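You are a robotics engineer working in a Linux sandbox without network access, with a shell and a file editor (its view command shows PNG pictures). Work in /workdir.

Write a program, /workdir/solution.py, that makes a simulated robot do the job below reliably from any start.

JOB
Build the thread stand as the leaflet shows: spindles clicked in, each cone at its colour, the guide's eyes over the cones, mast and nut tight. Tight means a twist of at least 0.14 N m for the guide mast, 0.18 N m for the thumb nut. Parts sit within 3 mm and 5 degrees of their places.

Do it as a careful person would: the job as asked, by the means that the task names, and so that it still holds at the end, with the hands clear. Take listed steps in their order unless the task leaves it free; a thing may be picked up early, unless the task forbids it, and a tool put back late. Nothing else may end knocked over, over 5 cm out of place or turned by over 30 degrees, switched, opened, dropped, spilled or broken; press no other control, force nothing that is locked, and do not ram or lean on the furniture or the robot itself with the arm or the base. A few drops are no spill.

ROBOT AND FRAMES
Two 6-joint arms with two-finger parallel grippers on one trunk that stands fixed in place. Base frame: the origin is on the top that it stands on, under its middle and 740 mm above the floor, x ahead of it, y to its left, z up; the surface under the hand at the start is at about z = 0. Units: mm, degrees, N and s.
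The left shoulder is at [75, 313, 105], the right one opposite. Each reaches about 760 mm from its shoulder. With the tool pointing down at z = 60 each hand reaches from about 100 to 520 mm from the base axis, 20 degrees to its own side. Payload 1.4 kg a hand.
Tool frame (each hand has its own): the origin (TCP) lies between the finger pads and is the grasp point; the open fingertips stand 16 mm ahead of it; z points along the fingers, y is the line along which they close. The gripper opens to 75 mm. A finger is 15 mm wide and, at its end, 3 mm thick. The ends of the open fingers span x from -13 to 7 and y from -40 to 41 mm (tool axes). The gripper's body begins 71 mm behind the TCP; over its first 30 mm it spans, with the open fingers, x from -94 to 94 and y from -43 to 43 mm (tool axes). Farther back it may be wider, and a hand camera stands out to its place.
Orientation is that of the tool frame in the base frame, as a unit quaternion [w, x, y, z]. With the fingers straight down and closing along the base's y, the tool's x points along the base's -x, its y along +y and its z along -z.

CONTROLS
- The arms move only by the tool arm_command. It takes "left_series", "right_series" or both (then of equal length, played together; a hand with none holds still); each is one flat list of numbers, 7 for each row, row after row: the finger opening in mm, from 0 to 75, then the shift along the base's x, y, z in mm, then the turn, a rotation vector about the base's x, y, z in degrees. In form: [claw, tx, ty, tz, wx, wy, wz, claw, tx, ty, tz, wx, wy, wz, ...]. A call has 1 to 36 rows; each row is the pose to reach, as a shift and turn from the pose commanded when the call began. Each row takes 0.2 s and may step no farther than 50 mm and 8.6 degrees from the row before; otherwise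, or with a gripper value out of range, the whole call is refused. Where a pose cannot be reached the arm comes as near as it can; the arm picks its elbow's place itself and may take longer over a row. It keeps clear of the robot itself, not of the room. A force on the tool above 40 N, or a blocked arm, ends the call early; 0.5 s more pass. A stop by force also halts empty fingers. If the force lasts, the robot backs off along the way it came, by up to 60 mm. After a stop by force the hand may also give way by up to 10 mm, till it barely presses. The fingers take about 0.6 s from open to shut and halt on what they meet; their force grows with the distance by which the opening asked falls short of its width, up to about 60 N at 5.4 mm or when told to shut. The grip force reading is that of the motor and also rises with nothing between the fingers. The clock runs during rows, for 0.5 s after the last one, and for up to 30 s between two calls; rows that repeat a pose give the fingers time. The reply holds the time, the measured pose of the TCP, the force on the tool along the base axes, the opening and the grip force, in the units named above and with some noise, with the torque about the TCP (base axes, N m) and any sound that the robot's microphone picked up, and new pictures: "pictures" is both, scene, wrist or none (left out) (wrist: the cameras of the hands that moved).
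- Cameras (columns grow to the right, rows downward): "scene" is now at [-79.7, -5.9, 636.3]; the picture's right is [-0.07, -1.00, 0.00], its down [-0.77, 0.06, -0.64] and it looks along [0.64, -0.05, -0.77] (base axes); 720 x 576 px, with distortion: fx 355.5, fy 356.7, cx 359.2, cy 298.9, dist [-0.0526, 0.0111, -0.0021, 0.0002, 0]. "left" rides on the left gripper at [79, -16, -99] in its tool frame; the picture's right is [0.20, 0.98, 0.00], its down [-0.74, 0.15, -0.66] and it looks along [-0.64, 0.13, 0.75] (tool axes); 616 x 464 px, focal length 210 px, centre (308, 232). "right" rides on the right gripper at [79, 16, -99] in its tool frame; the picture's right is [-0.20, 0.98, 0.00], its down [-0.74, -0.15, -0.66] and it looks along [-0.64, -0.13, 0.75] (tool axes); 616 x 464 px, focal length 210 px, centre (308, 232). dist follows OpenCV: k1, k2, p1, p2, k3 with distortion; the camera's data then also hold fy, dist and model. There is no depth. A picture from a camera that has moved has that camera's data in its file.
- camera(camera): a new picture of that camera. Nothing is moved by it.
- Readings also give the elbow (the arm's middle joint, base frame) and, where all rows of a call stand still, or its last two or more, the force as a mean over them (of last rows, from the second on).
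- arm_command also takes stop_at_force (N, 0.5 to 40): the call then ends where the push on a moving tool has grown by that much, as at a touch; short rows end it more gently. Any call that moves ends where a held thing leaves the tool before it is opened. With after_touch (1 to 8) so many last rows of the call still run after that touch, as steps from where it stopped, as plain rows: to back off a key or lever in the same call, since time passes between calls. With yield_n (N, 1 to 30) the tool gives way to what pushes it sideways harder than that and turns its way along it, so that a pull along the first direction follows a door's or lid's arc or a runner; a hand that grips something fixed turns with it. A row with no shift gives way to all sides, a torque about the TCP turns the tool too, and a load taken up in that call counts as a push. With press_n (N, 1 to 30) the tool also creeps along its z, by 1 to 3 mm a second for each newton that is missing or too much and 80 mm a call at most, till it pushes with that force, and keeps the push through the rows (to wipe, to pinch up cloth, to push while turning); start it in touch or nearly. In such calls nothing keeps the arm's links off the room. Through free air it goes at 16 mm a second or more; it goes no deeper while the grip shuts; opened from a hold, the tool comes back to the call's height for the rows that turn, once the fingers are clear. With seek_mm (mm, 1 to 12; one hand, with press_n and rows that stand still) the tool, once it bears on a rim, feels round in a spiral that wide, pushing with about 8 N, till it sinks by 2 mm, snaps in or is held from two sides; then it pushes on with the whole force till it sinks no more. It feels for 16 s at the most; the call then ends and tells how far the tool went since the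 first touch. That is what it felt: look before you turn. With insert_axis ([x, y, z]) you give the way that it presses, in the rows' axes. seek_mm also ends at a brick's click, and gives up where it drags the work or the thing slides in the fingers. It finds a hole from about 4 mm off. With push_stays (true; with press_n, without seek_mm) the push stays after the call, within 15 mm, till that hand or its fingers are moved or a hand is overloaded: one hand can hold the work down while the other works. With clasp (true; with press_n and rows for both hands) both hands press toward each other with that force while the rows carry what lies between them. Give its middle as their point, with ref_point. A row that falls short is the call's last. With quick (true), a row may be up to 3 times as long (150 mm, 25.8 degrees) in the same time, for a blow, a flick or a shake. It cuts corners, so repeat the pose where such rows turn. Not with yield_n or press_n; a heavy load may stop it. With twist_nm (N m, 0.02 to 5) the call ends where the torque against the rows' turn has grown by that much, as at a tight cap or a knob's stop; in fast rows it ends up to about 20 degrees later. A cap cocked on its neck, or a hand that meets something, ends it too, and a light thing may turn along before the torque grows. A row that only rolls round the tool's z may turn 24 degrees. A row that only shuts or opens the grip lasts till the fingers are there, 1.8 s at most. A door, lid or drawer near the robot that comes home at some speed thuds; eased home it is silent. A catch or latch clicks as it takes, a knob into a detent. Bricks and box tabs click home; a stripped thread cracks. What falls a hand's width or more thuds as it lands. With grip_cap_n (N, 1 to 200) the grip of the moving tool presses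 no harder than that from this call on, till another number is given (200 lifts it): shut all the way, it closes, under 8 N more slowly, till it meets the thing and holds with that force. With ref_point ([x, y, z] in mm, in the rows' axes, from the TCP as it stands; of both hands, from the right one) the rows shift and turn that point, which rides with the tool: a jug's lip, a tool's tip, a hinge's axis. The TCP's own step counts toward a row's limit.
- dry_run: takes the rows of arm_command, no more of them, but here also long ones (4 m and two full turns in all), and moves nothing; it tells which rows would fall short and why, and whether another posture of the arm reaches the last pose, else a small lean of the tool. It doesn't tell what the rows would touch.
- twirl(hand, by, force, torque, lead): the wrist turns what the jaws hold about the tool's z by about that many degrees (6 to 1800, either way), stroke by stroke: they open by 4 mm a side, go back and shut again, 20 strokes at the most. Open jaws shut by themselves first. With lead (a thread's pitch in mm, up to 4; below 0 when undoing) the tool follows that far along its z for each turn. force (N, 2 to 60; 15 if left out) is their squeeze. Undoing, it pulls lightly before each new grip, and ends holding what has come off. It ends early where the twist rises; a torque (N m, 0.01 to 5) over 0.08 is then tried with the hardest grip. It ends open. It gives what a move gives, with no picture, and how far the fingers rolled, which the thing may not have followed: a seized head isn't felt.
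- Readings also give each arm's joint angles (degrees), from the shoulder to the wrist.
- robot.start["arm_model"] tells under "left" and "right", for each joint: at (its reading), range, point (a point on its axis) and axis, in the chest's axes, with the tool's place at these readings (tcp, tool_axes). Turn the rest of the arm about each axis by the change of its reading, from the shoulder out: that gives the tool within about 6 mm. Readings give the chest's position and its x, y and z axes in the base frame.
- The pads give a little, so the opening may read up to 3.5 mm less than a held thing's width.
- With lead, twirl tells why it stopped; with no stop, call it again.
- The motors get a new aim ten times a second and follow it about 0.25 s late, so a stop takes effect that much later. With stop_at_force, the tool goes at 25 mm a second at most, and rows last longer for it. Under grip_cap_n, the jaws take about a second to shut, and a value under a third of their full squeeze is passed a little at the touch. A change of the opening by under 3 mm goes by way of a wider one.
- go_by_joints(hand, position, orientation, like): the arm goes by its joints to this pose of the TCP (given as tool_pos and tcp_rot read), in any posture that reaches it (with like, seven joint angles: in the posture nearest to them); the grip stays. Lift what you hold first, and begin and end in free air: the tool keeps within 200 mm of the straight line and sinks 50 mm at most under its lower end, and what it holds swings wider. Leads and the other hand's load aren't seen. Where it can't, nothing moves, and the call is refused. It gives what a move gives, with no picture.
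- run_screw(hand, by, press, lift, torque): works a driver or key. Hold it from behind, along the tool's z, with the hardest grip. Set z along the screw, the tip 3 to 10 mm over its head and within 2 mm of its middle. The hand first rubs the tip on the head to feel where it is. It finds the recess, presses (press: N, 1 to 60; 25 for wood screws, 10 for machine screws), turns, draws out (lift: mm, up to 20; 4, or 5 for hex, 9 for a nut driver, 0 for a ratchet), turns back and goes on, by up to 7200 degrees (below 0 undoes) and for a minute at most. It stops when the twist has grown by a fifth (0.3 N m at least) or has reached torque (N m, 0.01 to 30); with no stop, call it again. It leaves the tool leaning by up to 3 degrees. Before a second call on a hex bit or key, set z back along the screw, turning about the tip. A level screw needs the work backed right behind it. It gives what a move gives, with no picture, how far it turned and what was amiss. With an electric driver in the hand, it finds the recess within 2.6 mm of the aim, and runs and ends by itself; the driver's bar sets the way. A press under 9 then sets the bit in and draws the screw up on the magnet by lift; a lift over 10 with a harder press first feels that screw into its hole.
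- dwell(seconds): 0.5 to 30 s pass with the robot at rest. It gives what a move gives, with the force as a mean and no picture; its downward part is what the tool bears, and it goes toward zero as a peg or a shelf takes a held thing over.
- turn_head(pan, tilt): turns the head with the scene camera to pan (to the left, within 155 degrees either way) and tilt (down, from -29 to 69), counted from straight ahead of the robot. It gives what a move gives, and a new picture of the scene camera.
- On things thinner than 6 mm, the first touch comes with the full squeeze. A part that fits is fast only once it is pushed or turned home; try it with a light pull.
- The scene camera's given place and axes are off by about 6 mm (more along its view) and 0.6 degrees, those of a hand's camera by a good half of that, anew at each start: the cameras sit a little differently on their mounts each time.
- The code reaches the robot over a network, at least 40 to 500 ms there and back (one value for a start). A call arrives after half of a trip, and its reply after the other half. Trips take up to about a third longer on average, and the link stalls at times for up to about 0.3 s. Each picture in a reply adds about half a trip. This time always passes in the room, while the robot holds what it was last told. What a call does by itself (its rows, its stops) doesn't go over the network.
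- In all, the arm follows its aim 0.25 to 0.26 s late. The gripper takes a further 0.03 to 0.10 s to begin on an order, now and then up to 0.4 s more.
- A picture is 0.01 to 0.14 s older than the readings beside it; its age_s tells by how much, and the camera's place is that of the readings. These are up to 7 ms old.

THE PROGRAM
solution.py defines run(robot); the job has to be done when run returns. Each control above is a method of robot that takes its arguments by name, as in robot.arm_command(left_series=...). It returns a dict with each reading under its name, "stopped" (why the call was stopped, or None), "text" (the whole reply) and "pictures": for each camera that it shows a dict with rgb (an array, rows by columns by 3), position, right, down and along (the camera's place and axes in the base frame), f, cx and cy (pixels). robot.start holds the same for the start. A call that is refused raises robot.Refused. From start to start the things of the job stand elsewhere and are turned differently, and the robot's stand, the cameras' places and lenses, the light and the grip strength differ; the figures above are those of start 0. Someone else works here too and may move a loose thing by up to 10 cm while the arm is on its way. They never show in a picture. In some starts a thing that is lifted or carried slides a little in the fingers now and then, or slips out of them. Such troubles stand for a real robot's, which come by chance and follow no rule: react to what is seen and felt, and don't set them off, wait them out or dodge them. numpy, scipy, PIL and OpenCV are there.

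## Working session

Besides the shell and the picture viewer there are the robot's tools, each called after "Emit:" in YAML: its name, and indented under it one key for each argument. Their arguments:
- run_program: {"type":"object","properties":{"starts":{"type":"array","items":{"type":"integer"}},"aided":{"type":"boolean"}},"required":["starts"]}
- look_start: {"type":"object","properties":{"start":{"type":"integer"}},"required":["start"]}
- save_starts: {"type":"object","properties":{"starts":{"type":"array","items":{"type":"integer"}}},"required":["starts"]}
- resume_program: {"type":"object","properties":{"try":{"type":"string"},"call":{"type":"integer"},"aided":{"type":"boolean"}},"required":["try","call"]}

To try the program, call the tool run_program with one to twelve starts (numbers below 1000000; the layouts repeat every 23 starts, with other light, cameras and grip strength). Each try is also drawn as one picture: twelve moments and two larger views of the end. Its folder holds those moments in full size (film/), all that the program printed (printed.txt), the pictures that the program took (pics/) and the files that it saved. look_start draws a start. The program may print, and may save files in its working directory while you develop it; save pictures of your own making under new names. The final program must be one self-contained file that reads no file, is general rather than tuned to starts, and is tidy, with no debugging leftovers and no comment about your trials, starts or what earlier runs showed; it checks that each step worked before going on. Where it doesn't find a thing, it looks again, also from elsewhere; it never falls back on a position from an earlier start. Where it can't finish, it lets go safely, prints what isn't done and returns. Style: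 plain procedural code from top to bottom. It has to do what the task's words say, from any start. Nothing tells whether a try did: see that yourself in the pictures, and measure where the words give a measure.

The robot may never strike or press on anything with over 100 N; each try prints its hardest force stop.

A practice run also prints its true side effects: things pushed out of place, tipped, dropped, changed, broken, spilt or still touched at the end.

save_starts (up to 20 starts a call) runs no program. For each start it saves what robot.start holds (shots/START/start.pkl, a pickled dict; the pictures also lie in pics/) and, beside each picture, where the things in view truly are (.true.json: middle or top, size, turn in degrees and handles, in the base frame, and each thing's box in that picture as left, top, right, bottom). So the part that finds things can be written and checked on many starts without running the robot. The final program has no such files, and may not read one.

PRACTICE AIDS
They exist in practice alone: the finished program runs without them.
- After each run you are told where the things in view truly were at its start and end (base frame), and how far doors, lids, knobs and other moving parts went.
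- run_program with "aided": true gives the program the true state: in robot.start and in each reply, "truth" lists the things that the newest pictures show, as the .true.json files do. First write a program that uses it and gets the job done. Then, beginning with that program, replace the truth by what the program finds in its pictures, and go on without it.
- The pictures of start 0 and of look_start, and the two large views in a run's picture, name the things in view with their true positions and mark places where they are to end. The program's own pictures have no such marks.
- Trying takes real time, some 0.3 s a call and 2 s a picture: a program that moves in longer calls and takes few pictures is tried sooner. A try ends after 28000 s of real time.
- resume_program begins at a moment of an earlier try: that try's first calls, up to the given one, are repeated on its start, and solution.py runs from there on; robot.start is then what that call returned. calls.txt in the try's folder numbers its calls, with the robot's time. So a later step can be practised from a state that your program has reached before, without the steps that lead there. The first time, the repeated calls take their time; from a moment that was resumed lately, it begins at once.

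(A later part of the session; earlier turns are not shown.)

```bash
cd /workdir; cat src/p7*.py
```

```text
# ------------------------------------------------------------------ choosing how to hold a part

# For each kind: the (height, width) at which the fingers can hold it, the usual one first; how deep they reach
# past its axis; how far they rise with it; and the tool's handiest tilt in degrees.
GRIPS = {
    "mast": dict(holds=[(155, 28), (110, 14), (60, 14)], depth=4, rise=60, tilt=45),
    "spindle": dict(holds=[(84, 12), (55, 12), (26, 12)], depth=6, rise=50, tilt=25),
    "pad": dict(holds=[(8, 56)], depth=0, rise=35, tilt=30),
    "adapter": dict(holds=[(9, 35), (25, 30)], depth=0, rise=50, tilt=30),
    "guide": dict(holds=[(10, 31.5)], depth=1, rise=35, tilt=35),
    "nut": dict(holds=[(18, 30)], depth=2, rise=40, tilt=45),
    **{colour: dict(holds=[(80, 44), (45, 49)], depth=4, rise=55, tilt=35) for colour in COLOURS},
}
RELEASE_LEANS_DEG = {"mast": [0, 91], "spindle": [90, 60], "pad": [0], "adapter": [0, 99, 120], "guide": [0, 70, 180],
                     "nut": [0, 90, 102], **{colour: [0, 94.5] for colour in COLOURS}}
SPINS = np.arange(0, 360, 15) * DEG
QUARTERS = np.arange(4) * np.pi / 2
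NO_PLAN = dict(cost=np.inf)


def spun(pose, angle):
    return pose[0], pose[1] @ rot_z(angle)


def fallen(name):
    return lean(part_pose(name)) > 30 * DEG


def grips_for(kind, all_round=False):
    """Poses of the tool in the frame of a part that it grips, each with what speaks against it.

    For a part that has fallen over they go all round it, at all its holds, and there are shallower ones.
    """
    usual, found = GRIPS[kind], []
    for rank, (height, _) in enumerate(usual["holds"] if all_round else usual["holds"][:1]):
        for tilt in range(-180, 180, 10 if rank else 5) if all_round else range(-40, 81, 10):
            for depth in {usual["depth"], 0} if all_round and kind in ("spindle", "nut") else [usual["depth"]]:
                for spin in (-15, 0, 15) if kind == "guide" else [0]:
                    axes = tool_axes(spin * DEG, tilt * DEG)
                    grip = height * UP - axes @ [1.5 - 0.7 * depth, 0, 11.5 - depth], axes
                    against = min(((tilt - usual["tilt"]) / 30) ** 2, 5) + 0.3 * (usual["depth"] - depth) + 15 * rank
                    if gaps_to(placed(grip, BODY_BALLS), (FRUSTA[kind], []))[:-1].min() > 4:
                        found.append((grip, against))
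    return found


def hold_of(kind, grip):
    """The height and width of a part where a grip holds it."""
    height = (grip[0] + 9 * grip[1][:, 2])[2]
    return min(GRIPS[kind]["holds"], key=lambda hold: abs(hold[0] - height))


def opening_for(kind, grip, spare):
    return min(hold_of(kind, grip)[1] + spare, 75)


def stance_cost(hand, pose, opening, rise, world, leeway=0.0):
    """How awkward and tight a tool pose is, with the way straight up from it; infinite where it won't do even with some leeway.

    A pose at which a grip has failed before costs more.
    """
    palm = pose[0] - pose[1] @ TOOL - SHOULDER[hand]
    if norm(palm[:2]) < 60 or joint_margin(inverse(hand, pose)) < -8 * DEG:
        return np.inf
    stops = [joints_for(hand, raised(pose, height)) for height in (rise, 0)]
    margin = min(map(joint_margin, stops))
    if margin < (1.5 - 0.5 * leeway) * DEG or abs(stops[1][0]) > 115 * DEG:
        return np.inf
    balls = [arm_balls(hand, joints, opening) for joints in np.linspace(*stops, int(rise / 70) + 2)]
    body = gaps_to(np.vstack([group for groups in balls for group in groups[1:4]]), world)
    if body.min() < 4 - leeway:
        return np.inf
    body = np.r_[body, upper_arm_room(balls[-1][0], world), min(self_room(hand, joints, opening) for joints in stops)]
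    fingers = gaps_to(np.vstack([groups[4] for groups in balls]), world)
    if min(body.min() - 4, fingers.min() + 2, fingers[:len(world[0])].min() - 0.5) < -leeway:
        return np.inf
    failures = sum(norm(place - pose[0]) < 15 and norm(axes - pose[1]) < 0.5 for place, axes in ARMS[hand]["failed"])
    return (8 * np.exp(-body / 8).sum() + 4 * np.exp(-fingers[:len(world[0])] / 4).sum() + 3 * np.exp(-margin / (6 * DEG))
            + 0.4 * (stops[1][4] ** 2 + stops[1][5] ** 2) + 2 * np.exp((60 - norm(palm[:2])) / 15) + 2 * failures)


def best_spin(hand, pose, grip, spins, opening, rise, world, leeway=0.0, slant=0.15):
    """The cheapest stance at a part in this pose, of those spun round its axis in which the fingers close about level: cost and spin."""
    tools = [(chain(spun(pose, spin), grip), spin) for spin in spins]
    return min([(stance_cost(hand, tool, opening, rise, world, leeway) + 10 * abs(tool[1][2, 1]), spin) for tool, spin in tools
                if abs(tool[1][2, 1]) < slant and tool[1][2, 2] < 0.1], default=(np.inf, 0.0))


def seat_on(base, place, entry=0.0, stop=0.0, axes=np.eye(3)):
    """A place on the plate or, with None, the table. A part meets its pin or hole at the height entry and is let go at stop."""
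    return dict(base=base, pose=(np.array(place, float), axes), entry=entry, stop=stop, fast=False)


def seat_pose(seat, height=0.0, spin=0.0):
    return raised(spun(chain(frame_of(seat["base"]), seat["pose"]), spin), height)


def place_cost(hand, kind, grip, seat, world, leeway=0.0):
    """The cost of setting a part that is so gripped on a seat, and the spin that the part is to have there."""
    return best_spin(hand, seat_pose(seat, seat["stop"]), grip, QUARTERS if kind == "guide" and seat["base"] else SPINS,
                     opening_for(kind, grip, 14), max(seat["entry"] - seat["stop"] + 15, GRIPS[kind]["rise"] - 10), world, leeway)


def endings(kind, seat, grips, world):
    """For each hand and grip, the plan to set a part that is already so held on a seat."""
    return [dict(hand=hand, grip=grip, seat=seat,
                 cost=against * (1 if seat["base"] else 0.2) + place_cost(hand, kind, grip, seat, world)[0])
            for hand in SIDE for grip, against in grips]


def best_pick(name, pose, plans, world, best=NO_PLAN, cramped=False):
    """The cheapest of these plans once the part's being picked up at a pose is counted in, if it beats the best so far.

    Where it may be cramped, the fingers may also open less and close aslant.
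    """
    kind = PARTS[name]["kind"]
    for spare, against in ((22, 0), (10, 5))[:1 + cramped]:
        for plan in sorted(plans, key=lambda plan: plan["cost"]):
            if plan["cost"] + against < best["cost"]:
                opening = opening_for(kind, plan["grip"], spare)
                cost, spin = best_spin(plan["hand"], pose, plan["grip"], QUARTERS if kind == "guide" else SPINS,
                                       opening, GRIPS[kind]["rise"], world, slant=0.6 if cramped else 0.15)
                if plan["cost"] + cost + against < best["cost"]:
                    best = dict(plan, name=name, cost=plan["cost"] + cost + against, opening=opening,
                                grip=chain((np.zeros(3), rot_z(spin)), plan["grip"]))
    return best


def stopovers(name, leans_deg, *near):
    """Seats on the table for a part so leaning: for each way it may point, some roomy spots well apart, best near these points."""
    kind, world, found = PARTS[name]["kind"], surroundings(name), []
    balls = balls_along(0 * UP, 2 * MIDDLE[kind], norm(SKIN[kind][:, :2], axis=1).max(), 40)
    grid = np.mgrid[130:480:20, -440:560:20, 0:1].reshape(3, -1).T.astype(float)
    reach = np.min([norm((grid - SHOULDER[hand])[:, :2], axis=1) for hand in SIDE], 0)
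    detour = sum(norm(grid - point, axis=1) for point in near) + 3 * np.maximum(250 - reach, 0)
    for lean_deg in leans_deg:
        for yaw in range(0, 360, 60 if lean_deg % 180 else 360):
            (place, axes), spots = standing_on(kind, 0 * UP, rot_z(yaw * DEG) @ rot_y(lean_deg * DEG)), []
            room = np.array([gaps_to(placed((place + spot, axes), balls), world)[:-1].min() for spot in grid])
            rank = detour + 8 * np.maximum(70 - room, 0)
            for index in np.argsort(rank):
                if room[index] > 22 and len(spots) < (4 if lean_deg else 7) and all(norm(grid[index] - spot) > 100 for spot in spots):
                    spots.append(grid[index])
                    found.append((rank[index], seat_on(None, place + grid[index], axes=axes)))
    return [seat for _, seat in sorted(found, key=lambda entry: entry[0])]


def relay(name, seat, grips, world, best):
    """The first move of the cheapest way to a seat by up to three stopovers, if that beats the best plan so far."""
    kind, pose = PARTS[name]["kind"], part_pose(name)
    leans_deg = RELEASE_LEANS_DEG[kind][:None if fallen(name) or kind == "spindle" else 1]
    stops, onward = stopovers(name, leans_deg, pose[0], seat_pose(seat)[0]), endings(kind, seat, grips, world)
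    for count in range(3):
        if best["cost"] < 9 + 10 * count:
            break
        plans = onward
        for stop in stops:
            rest = resting(kind, stop["pose"])
            cost = best_pick(name, rest, plans, world, best)["cost"] + 4 + 10 * abs(lean(rest) - lean(stop["pose"]))
            if cost < best["cost"]:
                stop["endings"] = stop.get("endings") or endings(kind, stop, grips, world)
                onward = [dict(new, cost=new["cost"] + cost) if new["cost"] + cost < old["cost"] else old
                          for old, new in zip(onward, stop["endings"])]
        best = best_pick(name, pose, onward, world, best, name in LOST)
    return best


def next_move(names, seat, *ignored):
    """The plan for one of these like parts: straight to the seat, or first to a handier place or posture on the table."""
    kind, best = PARTS[names[0]]["kind"], NO_PLAN
    grips = grips_for(kind, any(map(fallen, names)))
    plans = endings(kind, seat, grips, surroundings(*names[:len(names) == 1], *ignored))
    for name in names:
        best = best_pick(name, part_pose(name), plans, surroundings(name, *ignored), best, name in LOST)
    for count, name in enumerate(names):
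        if best["cost"] > 9 + 6 * count:
            best = relay(name, seat, grips_for(kind, fallen(name) or kind == "spindle"), surroundings(name, *ignored), best)
    return best


def clearing_move(name, seat):
    """The plan to move aside a loose part that keeps the hands from this one."""
    loose = [other for other, part in PARTS.items() if part["kind"] in GRIPS and not part["holder"] and other != name]
    wish = next_move([name], seat, *loose)

    def hindrance(other, pose):
        return stance_cost(wish["hand"], chain(part_pose(name), wish["grip"]), wish["opening"], 50,
                           (np.vstack([frusta_at(PARTS[other]["kind"], pose), POSTS]), []))
    if loose and wish is not NO_PLAN:
        other = max(loose, key=lambda other: hindrance(other, part_pose(other)))
        for stop in sorted(stopovers(other, RESTING_LEANS_DEG[PARTS[other]["kind"]][:1], part_pose(other)[0]),
                           key=lambda stop: np.round(hindrance(other, stop["pose"]), 1)):
            plan = next_move([other], stop)
            if plan is not NO_PLAN:
                return plan
    return NO_PLAN


def hardest_first(seats):
    """Orders pairs of kind and seat so that the ones which their neighbours would hinder most come first."""
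    frusta, boxes = surroundings()

    def cost(kind, seat):
        world = np.vstack([frusta_at(other, seat_pose(place)) for other, place in seats if place is not seat] + [frusta]), boxes
        return min(plan["cost"] for plan in endings(kind, seat, grips_for(kind), world))
    return sorted(seats, key=lambda pair: -cost(*pair)) if len(seats) > 1 else seats
```

```bash
cd /workdir; cat src/p8*.py
```

```text
# ------------------------------------------------------------------ picking up

def miss_of(pose, goal):
    """The shift and turn from a pose to a goal."""
    return np.r_[goal[0] - pose[0], turn_vector(goal[1] @ pose[1].T)]


def height_over(name, seat):
    return (part_pose(name)[0] - seat_pose(seat)[0])[2]


def off_axis(name, seat):
    return norm((part_pose(name)[0] - seat_pose(seat)[0])[:2])


def aligned(name, seat, height):
    """The pose at a height over a seat that a part reaches with the least spin."""
    spin = heading(seat_pose(seat)[1].T @ part_pose(name)[1])
    return seat_pose(seat, height, spin - wrap(spin, np.pi / 2) * (name == "guide" and seat["base"] == "plate"))


def settle(hand, pose_of, goal, spread, tries=7):
    """Nudges the arm until a pose that rides with the tool is within a spread of its goal. Returns the distance left."""
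    allowed = np.diag(1 / spread)
    for count in range(tries):
        miss = miss_of(pose_of(), goal)
        dbg("   miss", miss[:3], miss[3:] / DEG)
        if norm(allowed @ miss) < 1 + 0.2 * max(count - 2, 0):
            break
        nudge(hand, pose_of()[0], miss, allowed)
    return norm(pose_of()[0] - goal[0])


def shift(hand, goal, speed, learn=True):
    follow(hand, straight(hand, goal, speed), learn)


def confirm(hand, name, reach, *also):
    """Looks whether a part is still where it was, and searches the same picture for those that are not."""
    holder, view = PARTS[name]["holder"], look(hand, *also, name, reach=reach)
    absent = [other for other, seen in view["seen"].items() if seen is False]
    gone = holder != "plate" and PARTS[name]["misses"] > (2 if holder == "rack" else 0)
    if gone:
        forget(name)
    find_missing(view, absent)
    if gone:
        EMPTY_SPOTS.append(LOST[name])
    if gone or set(also) & set(absent):
        raise Trouble(f"the {PART_KINDS[name]} is not where it was")


def grip_on(hand, name):
    return chain(invert(part_pose(name)), tool_pose(hand))


def shut_on(hand, name, force=200):
    set_grip(hand, 0, force)
    ARMS[hand]["width"] = ARMS[hand]["gap"] + 1.5
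    if abs(ARMS[hand]["width"] - hold_of(PART_KINDS[name], grip_on(hand, name))[1]) > 5:
        if PARTS[name]["holder"] != "plate":
            forget(name)
        raise Trouble(f"the fingers missed the {PART_KINDS[name]}")


def note_grasp(hand, name):
    """The part now rides with the hand, and the shut fingers have centred it between them."""
    height = hold_of(PART_KINDS[name], grip_on(hand, name))[0]

    def pinched():
        return chain(own_pose(name), (height * UP, np.eye(3)))
    hand_over(name, hand)
    doubt(name, about(pinched()[0] - own_pose(name)[0], np.r_[0.7, 2.5, 0.7, np.array([2, 1.2, 2]) * DEG]))
    rates, (place, axes) = sensitivity(pinched, [name]), pinched()
    rows = np.array([rates[1], np.cross(axes[:, 2], [0, 1, 0]) @ rates[3:]])
    information = np.diag(1 / np.array([0.3, 0.4 * DEG]) ** 2)
    fuse(rows, information, -information @ [place[1], axes[1, 2]])
    PARTS[name]["misses"] = 0


def grasp(plan):
    """Goes to a part, makes sure that it is there, and shuts the fingers on it."""
    hand, name = plan["hand"], plan["name"]
    kind, arm, rise = PARTS[name]["kind"], ARMS[hand], GRIPS[PARTS[name]["kind"]]["rise"]

    def aim(height=0.0):
        return raised(chain(part_pose(name), plan["grip"]), height)
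    arm["failed"].append(aim())
    park(OTHER[hand])
    arm["grip"] = plan["opening"]
    travel(hand, joints_for(hand, aim(rise)))
    confirm(hand, name, 280, *filter(None, [PARTS[name]["holder"]]))
    if stance_cost(hand, aim(), arm["grip"], 0, surroundings(name), 4) == np.inf:
        raise Trouble(f"something is in the way to the {kind}")
    if norm(miss_of(tool_pose(hand), aim())[:2]) > 8:
        shift(hand, aim(rise - 10), 0.3)
    shift(hand, aim(3), 0.3)
    confirm(hand, name, 0)
    if settle(hand, lambda: tool_pose(hand), aim(), pose_spread(1.2, 1.2, 1.5, 4)) > 5:
        raise Trouble(f"the fingers don't get to the {kind}")
    shut_on(hand, name)
    dbg("gap", arm["gap"], miss_of(tool_pose(hand), aim())[:3])
    arm["failed"].pop()
    note_grasp(hand, name)


def check_hold(hand, *also):
    """Makes sure that the part is still in the fingers, and sees how it lies there. Returns the view."""
    name = held_by(hand)
    before = own_pose(name)  # dbg
    if ARMS[hand]["gap"] + 1.5 < 0.7 * ARMS[hand]["width"]:
        raise Trouble(f"the {PART_KINDS[name]} has slipped")
    view = look(hand, name, *also, reach=0)
    if not view["seen"][name]:
        measure(view, name, 0.55, 3.5 * looseness(name))
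    dbg("  held", ARMS[hand]["gap"], PARTS[name]["misses"], miss_of(before, own_pose(name)) / np.r_[1, 1, 1, DEG, DEG, DEG])
    if PARTS[name]["misses"] > 2:
        raise Trouble(f"the {PART_KINDS[name]} has shifted in the fingers")
    if view["seen"].get("plate") is False:
        raise Trouble("the base plate is not where it was")
    return view


def draw_out(hand, name):
    """Draws a gripped spindle straight out of its hole, and makes sure that the rack stays behind."""
    hole, rack = seat_on("rack", RACK_HOLES[name] - PIN * UP), part_pose("rack")
    dbg("  draw", lean(part_pose(name)) / DEG, miss_of(part_pose(name), aligned(name, hole, 0))[:3])
    if lean(part_pose(name)) > 1.2 * DEG:
        settle(hand, lambda: part_pose(name), aligned(name, hole, 1), pose_spread(1.2, 3, 0.9, 10), 3)
    start = tool_pose(hand)
    shift(hand, raised(start, 26), 0.15)
    view = check_hold(hand)
    if measure(view, "rack") is False:
        measure(view, "rack", 0.7, about(rack[1] @ RACK_HOLES[name], pose_spread(3, 15, 4, 2)))
    dbg("  rack", view["fits"].get("rack") if "fits" in view else None)
    PARTS["rack"]["misses"] = 0
    dbg("  drawn", height_over(name, hole), miss_of(rack, part_pose("rack")) / np.r_[1, 1, 1, DEG, DEG, DEG], PARTS["rack"]["misses"])
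    if height_over(name, hole) < PIN and seat_pose(hole, PIN)[0][2] > RACK_TOP + 8:
        shift(hand, start, 0.15)
        hand_over(name, "rack")
        note_found("rack", rack, [])
        raise Trouble("the rack came up with the spindle")


def pick(plan):
    hand, name = plan["hand"], plan["name"]
    from_rack = name in racked()
    grasp(plan)
    if from_rack:
        draw_out(hand, name)
    else:
        shift(hand, raised(tool_pose(hand), GRIPS[PARTS[name]["kind"]]["rise"]), 0.3)
        check_hold(hand)


# ------------------------------------------------------------------ setting down

PLAY = {"mast": 1.4, "spindle": 1.5, "pad": 1.6, "adapter": 1.6, "guide": 1.0, "nut": 1.2, **{colour: 3.5 for colour in COLOURS}}
AIMS = np.vstack([np.zeros(3), 1.4 * SAMPLES[:300, :3] * [1, 1, 0], -1.4 * SAMPLES[:300, :3] * [1, 1, 0]])


def clicked():
    return "snap" in ROBOT["heard"] or "click" in ROBOT["heard"]


def carrying(hand, goal):
    """The tool's pose that brings the held part to a pose."""
    return chain(goal, invert(own_pose(held_by(hand))))


def occupant(kind, seat):
    """The part of this kind that is already on the seat's pin or in its hole, if any."""
    for name, part in PARTS.items():
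        started = part["holder"] in SIDE and height_over(name, seat) < seat["entry"] - 2.5
        if part["kind"] == kind and off_axis(name, seat) < 12 and (started or part["holder"] == "plate"):
            return name
    return None


def bring_over(hand, name, seat):
    """Carries the held part over its seat. Returns the spin that it is to have there."""
    cost, spin = place_cost(hand, PARTS[name]["kind"], invert(own_pose(name)), seat, surroundings(name), 3)
    if cost == np.inf:
        raise Trouble(f"the {PARTS[name]['kind']} is held so that it can't be set in place")
    travel(hand, joints_for(hand, carrying(hand, seat_pose(seat, seat["entry"] + 15, spin))))
    return spin


def mouth_of(seat, spin, stack):
    """The pose in which a part meets its hole, or the tip of the pin that stands among the parts of this stack."""
    place, axes = seat_pose(seat, seat["entry"], spin)
    for foot, pin in (part_pose(name) for name in stack if PARTS[name]["kind"] in ("mast", "spindle")):
        place = foot + pin[:, 2] * (place - foot)[2]
    return place, axes


def try_entry(hand, name, goal, stack):
    """Pushes the held part gently down from a pose at the mouth of its seat, and tells whether it has gone in."""
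    enough, play = 3.7 if name == "nut" else 5.2, PLAY[PART_KINDS[name]]
    for push in (8, 11) if name == "mast" else (8, 11, 14):
        shift(hand, carrying(hand, raised(goal, -push)), 0.08, learn=False)
        miss = miss_of(part_pose(name), goal)
        dbg("  lowered", -miss[:3], ARMS[hand]["force"])
        if miss[2] > enough:
            check_hold(hand, "plate", *stack)
            miss = miss_of(part_pose(name), goal)
            dbg("  seen at", -miss[:3], lean(part_pose(name)) / DEG)
            if miss[2] > enough - 0.8 and norm(miss[:2]) < 3.5 + play:
                return True
        if miss[2] < (3 if norm(miss[:2]) > 1 + play else 1.5):
            break
    return False


def insert(hand, name, seat):
    """Brings the held part to its seat and starts it in the hole or on the pin.

    Each time that it stays on the rim, that spot becomes unlikely, and the likeliest one left is tried,
    allowing for how the arm drifts on its way down.
    """
    kind, spin, odds, drift = PARTS[name]["kind"], bring_over(hand, name, seat), np.ones(len(AIMS)), np.zeros(3)
    spread = (pose_spread(0.6, 2.5, 1.5, 1.5) if kind == "guide" else pose_spread(2.2, 6, 4, 20) if kind in COLOURS else
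              pose_spread(0.9, 3, 2, 10) if kind in ("pad", "adapter") else pose_spread(0.6, 2.5, 1, 10))
    stack = [other for other, part in PARTS.items() if part["holder"] == "plate" and off_axis(other, seat) < 10]
    check_hold(hand, "plate", *stack)
    for attempt in range(12):
        chances = np.exp(-(norm(AIMS - AIMS[:, None], axis=2) / PLAY[kind]) ** 2) @ odds
        aim = AIMS[np.argmax(chances) if attempt else 0] - drift, np.eye(3)
        shift(hand, carrying(hand, raised(chain(aim, mouth_of(seat, spin, stack)), 4)), 0.2)
        check_hold(hand, "plate", *stack)
        goal = chain(aim, mouth_of(seat, spin, stack))
        dbg("  aim", aim[0][:2], (mouth_of(seat, spin, stack)[0] - seat_pose(seat)[0])[:2])
        settle(hand, lambda: part_pose(name), raised(goal, 3), spread)
        if try_entry(hand, name, goal, stack) or (kind == "spindle" and clicked()):
            return
        tried = (part_pose(name)[0] - mouth_of(seat, spin, stack)[0]) * [1, 1, 0]
        odds *= 1 - 0.8 * np.exp(-(norm(AIMS - tried, axis=1) / PLAY[kind]) ** 4)
        drift += 0.6 * (np.clip(tried - aim[0], -2.5, 2.5) - drift)
    shift(hand, raised(tool_pose(hand), 15), 0.2)
    raise Trouble(f"the {kind} does not go on")


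def withdraw(hand, height):
    joints = ARMS[hand]["joints"]
    follow(hand, paced(hand, [lifted(hand, joints, part) for part in np.linspace(0, height, 6)], 0.4))


def let_go(hand, kind):
    """Opens the fingers and draws them up, clear of a part of this kind."""
    set_grip(hand, max(min(ARMS[hand]["width"] + 18, 75), ARMS[hand]["grip"]))
    withdraw(hand, GRIPS[kind]["rise"])


def set_down(hand, name, seat):
    """Sets the held part on the table."""
    kind = PARTS[name]["kind"]
    bring_over(hand, name, seat)
    look(hand, name, reach=0)
    shift(hand, carrying(hand, aligned(name, seat, 5)), 0.2)
    settle(hand, lambda: part_pose(name), aligned(name, seat, 5), pose_spread(5, 2, 1.5, 10))
    shift(hand, carrying(hand, aligned(name, seat, -3)), 0.08, learn=False)
    set_part(name, kind, resting(kind, part_pose(name)), pose_spread(4, 0.1, 0.1, 3), pivot=MIDDLE[kind][2])
    let_go(hand, kind)
    confirm(hand, name, 220)


# ------------------------------------------------------------------ fastening

FIRM_TWIST = 0.42


def press(hand, point, force):
    """Presses straight down at a point for a moment."""
    joints = ARMS[hand]["joints"]
    way = np.linalg.solve(jacobian(hand, joints, point), np.r_[-UP, 0, 0, 0])
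    rest, push = joints + leads(hand, joints, way), pushing(hand, joints, point, -force * UP)
    play(hand, [rest + share * push for share in (0.2, 0.4, 0.6, 0.8, 1, 1)])
    dbg("  press", force, ARMS[hand]["force"], miss_of(pose_at(hand, joints), tool_pose(hand))[:3])
    relax(hand)


def click_in(hand, name, seat):
    """Presses a spindle, harder and harder, until it is heard to click."""
    shift(hand, carrying(hand, aligned(name, seat, 0)), 0.08, learn=False)
    for force in (6, 9, 13, 18):
        press(hand, part_pose(name)[0], force)
        if clicked():
            seat["fast"] = True
            hand_over(name, "plate")
            let_go(hand, "spindle")
            return
        check_hold(hand, "plate")
        if height_over(name, seat) > PIN - 4:
            break
    raise Trouble("the spindle does not click in")


def slide_on(hand, name, seat):
    """Takes a part down its pin, as far as there is room for the hand, and lets it go well centred."""
    shift(hand, carrying(hand, aligned(name, seat, max(seat["stop"] - 2, 3))), 0.17, learn=False)
    if not seat["stop"]:
        check_hold(hand, "plate")
        spread = pose_spread(1.5, 1.5, 2, 0.6) if name == "guide" else pose_spread(0.9, 1.5, 1.5, 10)
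        settle(hand, lambda: part_pose(name), aligned(name, seat, 2), spread, 5)
    dbg("  down", miss_of(seat_pose(seat, seat["stop"]), part_pose(name))[:3], ARMS[hand]["force"])
    hand_over(name, "plate")
    let_go(hand, PARTS[name]["kind"])


def twist(hand, point, torque):
    """Twists the gripped part steadily clockwise for a moment. Returns the twist with which it resists."""
    joints = ARMS[hand]["joints"]
    way = np.linalg.solve(jacobian(hand, joints, point), np.r_[0, 0, 0, -UP])
    rest, push = joints + leads(hand, joints, way), pushing(hand, joints, point, 0 * UP, -torque * UP)
    play(hand, [rest + 0.8 * push] + [rest + push] * 3)
    dbg("  twist", torque, ARMS[hand]["torque"], ARMS[hand]["force"], miss_of(pose_at(hand, joints), tool_pose(hand))[5] / DEG, ARMS[hand]["gap"])
    return ARMS[hand]["torque"][2]


def screw_on(hand, name, seat):
    """Turns a part down its thread, stroke by stroke, until it stands firm against a twist well above the one asked for."""
    kind = PARTS[name]["kind"]
    shift(hand, carrying(hand, aligned(name, seat, max(height_over(name, seat) - 6, 0))), 0.08, learn=False)
    head = GRIPS[kind]["holds"][0]
    if lean(tool_pose(hand)) < 115 * DEG or hold_of(kind, grip_on(hand, name)) != head:
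        raise Trouble(f"the {kind} needs another grip to be screwed")
    grip, middle = invert(own_pose(name)), bearing(hand, seat_pose(seat)[0])
    grip = chain((np.zeros(3), rot_z(np.arctan2(grip[1][0, 1], grip[1][1, 1]))), grip)
    set_part(name, kind, raised(seat["pose"], height_over(name, seat)), pose_spread(0.2, 1.5, 0.2, 0), "plate")

    def joints_at(angle):
        return joints_for(hand, chain((part_pose(name)[0], rot_z(angle)), grip))

    def angle_now():
        across = tool_pose(hand)[1][:, 1]
        return middle + wrap(np.arctan2(-across[0], across[1]) - middle)

    def arc(end, speed):
        return paced(hand, [joints_at(angle) for angle in np.linspace(angle_now(), end, 30)], speed)

    def end_of_arc(step):
        angle, world = middle, surroundings(name)
        while abs(angle - middle) < 80 * DEG and joint_margin(joints_at(angle + step)) > 5 * DEG and stance_cost(
                hand, pose_at(hand, joints_at(angle + step)), head[1] + 24, 0, world) < 9:
            angle += step
        return angle

    def tighten():
        set_grip(hand, 0)
        felt = [twist(hand, part_pose(name)[0], 0.5)]
        while felt[-1] < FIRM_TWIST and angle_now() > last and len(felt) < 25 and (len(felt) < 3 or np.mean(felt[-3:]) > 0.14):
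            felt.append(twist(hand, part_pose(name)[0], 0.7))
        relax(hand)
        return felt[-1] >= FIRM_TWIST or (len(felt) == 25 and np.mean(felt[-10:]) > 0.75 * FIRM_TWIST)
    first, last, stops = end_of_arc(2 * DEG), end_of_arc(-2 * DEG), 0
    dbg("screw", height_over(name, seat), first / DEG, last / DEG)
    for stroke in range(45):
        shut_on(hand, name, 30)
        place, path = part_pose(name)[0], arc(last, 0.6 if height_over(name, seat) < 1.8 else 0.9)
        commands = [command + pushing(hand, joints, place, -2 * UP) for command, joints in zip(led(hand, path), path)]
        stopped = play(hand, commands + [commands[-1], path[-1] + ARMS[hand]["ease"]], twist_nm=0.25)["stopped"]
        dbg("  stroke", stroke, ARMS[hand]["torque"], miss_of(seat_pose(seat), chain(tool_pose(hand), invert(grip)))[:3], ARMS[hand]["gap"])
        stops = stops + 1 if stopped else 0
        tight = stopped and tighten()
        set_grip(hand, head[1] + 18)
        doubt(name, about(0 * UP, pose_spread(0, 0.7, 0, 0)))
        if stopped or stroke % 2 == 0:
            look(hand, *(["mast", "guide"] if kind == "nut" else []), name, "plate", reach=0)
            dbg("  height", height_over(name, seat), wrap(heading(own_pose("guide")[1]), np.pi / 2) / DEG if kind == "nut" else "")
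        if tight and height_over(name, seat) < 2:
            seat["fast"] = True
            withdraw(hand, GRIPS[kind]["rise"])
            return
        if stops > 5:
            raise Trouble(f"the {kind} jams before it is down")
        follow(hand, arc(first, 1))
    raise Trouble(f"the {kind} does not get tight")


def sits_well(name, seat, limit):
    """Whether a part on the plate is within so many millimetres of its place, and the guide's eyes as well."""
    place, axes = own_pose(name)
    miss, askew = place - seat["pose"][0], abs(wrap(heading(axes), np.pi / 2)) * norm(HOLES[0]) * (name == "guide")
    return max(norm(miss[:2]), abs(miss[2]) - 0.7, askew) < limit and lean((place, axes)) < 3.5 * DEG


def inspect(name, seat, hand=None):
    """Sees how a part sits that was let go on its pin or in its hole, and from other sides too where in doubt."""
    kind, seen = PART_KINDS[name], False
    spread = (pose_spread(0.2, 2, 0.4, 0) if kind in ("mast", "spindle", "nut") else
              pose_spread(2 if kind in COLOURS else 0.6, 3, 1, 3))
    set_part(name, kind, spun(seat["pose"], heading(own_pose(name)[1]) if name in PARTS else 0), spread, "plate")
    for aside in (0, 40, -40):
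        view = (look(hand, "plate", name, reach=220) if hand and not aside else
                look_at(middle_of(kind, seat_pose(seat)), aside, 70, "plate", name))
        if view and (view["seen"][name] or measure(view, name, 0.6, about(0 * UP, pose_spread(1, seat["entry"] / 3, 4, 12)))):
            seen = True
        dbg("PLACED", name, seen, own_pose(name)[0] - seat["pose"][0], lean(own_pose(name)) / DEG, wrap(heading(own_pose(name)[1]), np.pi / 2) / DEG)
        if seen and sits_well(name, seat, 1.8):
            return
    if not seen and not seat["fast"] and (PARTS[name]["misses"] or not hand):
        forget(name)
```

```bash
cd /workdir; cat src/p9*.py
```

```text
# ------------------------------------------------------------------ the job

STEPS = ("mast", "spindles", "felt pads", "adapters", "cones", "guide", "thumb nut")


def available(kind):
    """The parts of a kind that are at hand, after a search for any that are missing and a close look at any in doubt."""
    names = [name for name in PART_KINDS if PART_KINDS[name] == kind and PARTS.get(name, {}).get("holder") != "plate"]
    for _ in range(4):
        wanted = set(names + ["rack"] * (kind == "spindle")) & set(missing())
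        if wanted or PARTS["plate"]["misses"]:
            survey()
            seek(sorted(wanted))
        unsure = [name for name, part in PARTS.items() if part["unsure"]]
        for name in unsure:
            examine(name)
        if all(name in PARTS for name in unsure):
            break
    return [name for name in names if name in PARTS and not {name, PARTS[name]["holder"]} & set(missing())]


def fetch(kind, seat):
    """Gets a part of this kind into a hand so that it can be set on the seat, if need be by way of handier places."""
    glance()
    for _ in range(6):
        names, plan = available(kind), NO_PLAN
        strays = [name for name in names if name in LOST or fallen(name)]
        for choice in (strays, [name for name in names if name not in strays]):
            if choice and plan is NO_PLAN:
                plan = next_move(choice, seat)
        if names and plan is NO_PLAN:
            plan = clearing_move(names[0], seat)
        if plan is NO_PLAN:
            raise Trouble(f"there is no way to get hold of the {kind}" if names else f"no {kind} is to be found")
        dbg("PLAN", plan["name"], plan["hand"], plan["cost"], np.arctan2(-plan["grip"][1][2, 0], -plan["grip"][1][2, 2]) / DEG, part_pose(plan["name"])[0], plan["seat"]["pose"][0])
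        pick(plan)
        if plan["seat"] is seat:
            return
        set_down(plan["hand"], plan["name"], plan["seat"])
    raise Trouble(f"the {kind} can't be brought to its place")


def regrasp(name, seat):
    """Takes hold again of a part that is on its seat's pin or in its hole."""
    kind, world = PARTS[name]["kind"], surroundings(name)
    plan = best_pick(name, part_pose(name), endings(kind, dict(seat, entry=0), grips_for(kind), world), world)
    if plan is NO_PLAN:
        raise Trouble(f"there is no way to get hold of the {kind} again")
    dbg("REGRASP", name, plan["hand"], plan["cost"])
    grasp(plan)


def put_aside(hand, name):
    """Sets the held part down nearby, in the first posture that the grip on it allows."""
    kind, grip, world = PARTS[name]["kind"], invert(own_pose(name)), surroundings(name)
    for lean_deg in RELEASE_LEANS_DEG[kind] + [lean(part_pose(name)) / DEG]:
        for stop in stopovers(name, [lean_deg], part_pose(name)[0]):
            if place_cost(hand, kind, grip, stop, world)[0] < 20:
                return set_down(hand, name, stop)
    raise Trouble(f"there is no place to set the {kind} down")


def free_hands(kind, seat, keep=False):
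    """Lets go of all after a step has gone wrong; only with keep, a part that is still well held stays in its hand."""
    for hand, arm in ARMS.items():
        name = held_by(hand)
        if name:
            set_grip(hand, 0)
        if name and name == occupant(kind, seat):
            hand_over(name, "plate")
        elif name and arm["gap"] < 4:
            forget(name)
            snap(hand), snap("scene")  # dbg
        elif name and not keep:
            put_aside(hand, name)
        if not held_by(hand) and not parked(hand):
            let_go(hand, kind)


def recover(kind, seat, keep):
    """Frees the hands and looks where everything is. A part that was lost at its seat may have dropped into place."""
    free_hands(kind, seat, keep)
    if not any(map(held_by, SIDE)):
        glance()
        name = occupant(kind, seat) or next((name for name, spot in LOST.items() if name not in PARTS and PART_KINDS[name] == kind
                                             and norm((spot - seat_pose(seat)[0])[:2]) < 30), None)
        if name and not PARTS["plate"]["misses"]:
            inspect(name, seat)
        survey()


def install(kind, seat, fasten):
    """Puts a part of this kind in its place unless one sits well there, and tries again after anything that goes wrong."""
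    troubles = []
    for attempt in range(12):
        keep_state(f"{kind} {seat['pose'][0]}")
        try:
            if attempt - 1 in troubles:
                recover(kind, seat, keep=len(troubles) % 2)
            name = occupant(kind, seat)
            if name and (seat["fast"] or fasten is slide_on) and sits_well(name, seat, min(2 + 0.15 * attempt, 3)):
                return
            if name:
                regrasp(name, seat)
            elif not any(map(held_by, SIDE)):
                fetch(kind, seat)
                ROBOT["heard"] = ""
            hand = next(filter(held_by, SIDE))
            if not name:
                name = held_by(hand)
                insert(hand, name, seat)
            fasten(hand, name, seat)
            inspect(name, seat, hand)
        except Trouble as trouble:
            print(f"Trying again, as {trouble}.")
            dbg("TROUBLE", trouble)
            troubles.append(attempt)
    persist(free_hands, kind, seat)
    raise Trouble(f"the {kind} could not be put in its place")


def persist(action, *arguments):
    """Does something, and begins it anew a few times if it goes wrong."""
    for _ in range(3):
        try:
            return action(*arguments)
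        except Trouble as trouble:
            print(f"Trying again, as {trouble}.")
            dbg("TROUBLE", trouble)
    return action(*arguments)


def leaflet():
    """For each of STEPS, the kinds of its parts with their seats, and the way to fasten them."""
    return [([("mast", seat_on("plate", 0 * UP, 13))], screw_on),
            ([("spindle", seat_on("plate", hole - PIN * UP, PIN)) for hole in HOLES], click_in),
            ([("pad", seat_on("plate", hole, 95, 32)) for hole in HOLES], slide_on),
            ([("adapter", seat_on("plate", hole + 10 * UP, 85, 22)) for hole in HOLES], slide_on),
            ([(colour, seat_on("plate", hole + 10 * UP, 85)) for colour, hole in zip(PARTS["plate"]["colours"], HOLES)], slide_on),
            ([("guide", seat_on("plate", 165 * UP, 26))], slide_on),
            ([("nut", seat_on("plate", 181 * UP, 10))], screw_on)]


def run(robot):
    start_belief()
    start_arms(robot)
    undone = list(STEPS)
    try:
        for hand in SIDE:
            persist(park_high, hand)
        persist(survey)
        for hand in SIDE:
            persist(calibrate, hand)
        dbg("missing", missing())
        persist(seek, [name for name in missing() if name not in PARTS])
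        for seats, fasten in leaflet():
            for kind, seat in hardest_first(seats) + seats:
                install(kind, seat, fasten)
            print(f"Done: {undone.pop(0)}.")
    except Trouble as trouble:
        print(f"Stopped, as {trouble}. Not done: {', '.join(undone)}.")
    try:
        for hand in SIDE:
            if not held_by(hand):
                persist(park, hand)
    except Trouble as trouble:
        print(f"An arm is not parked, as {trouble}.")
    look("scene")  # dbg
```

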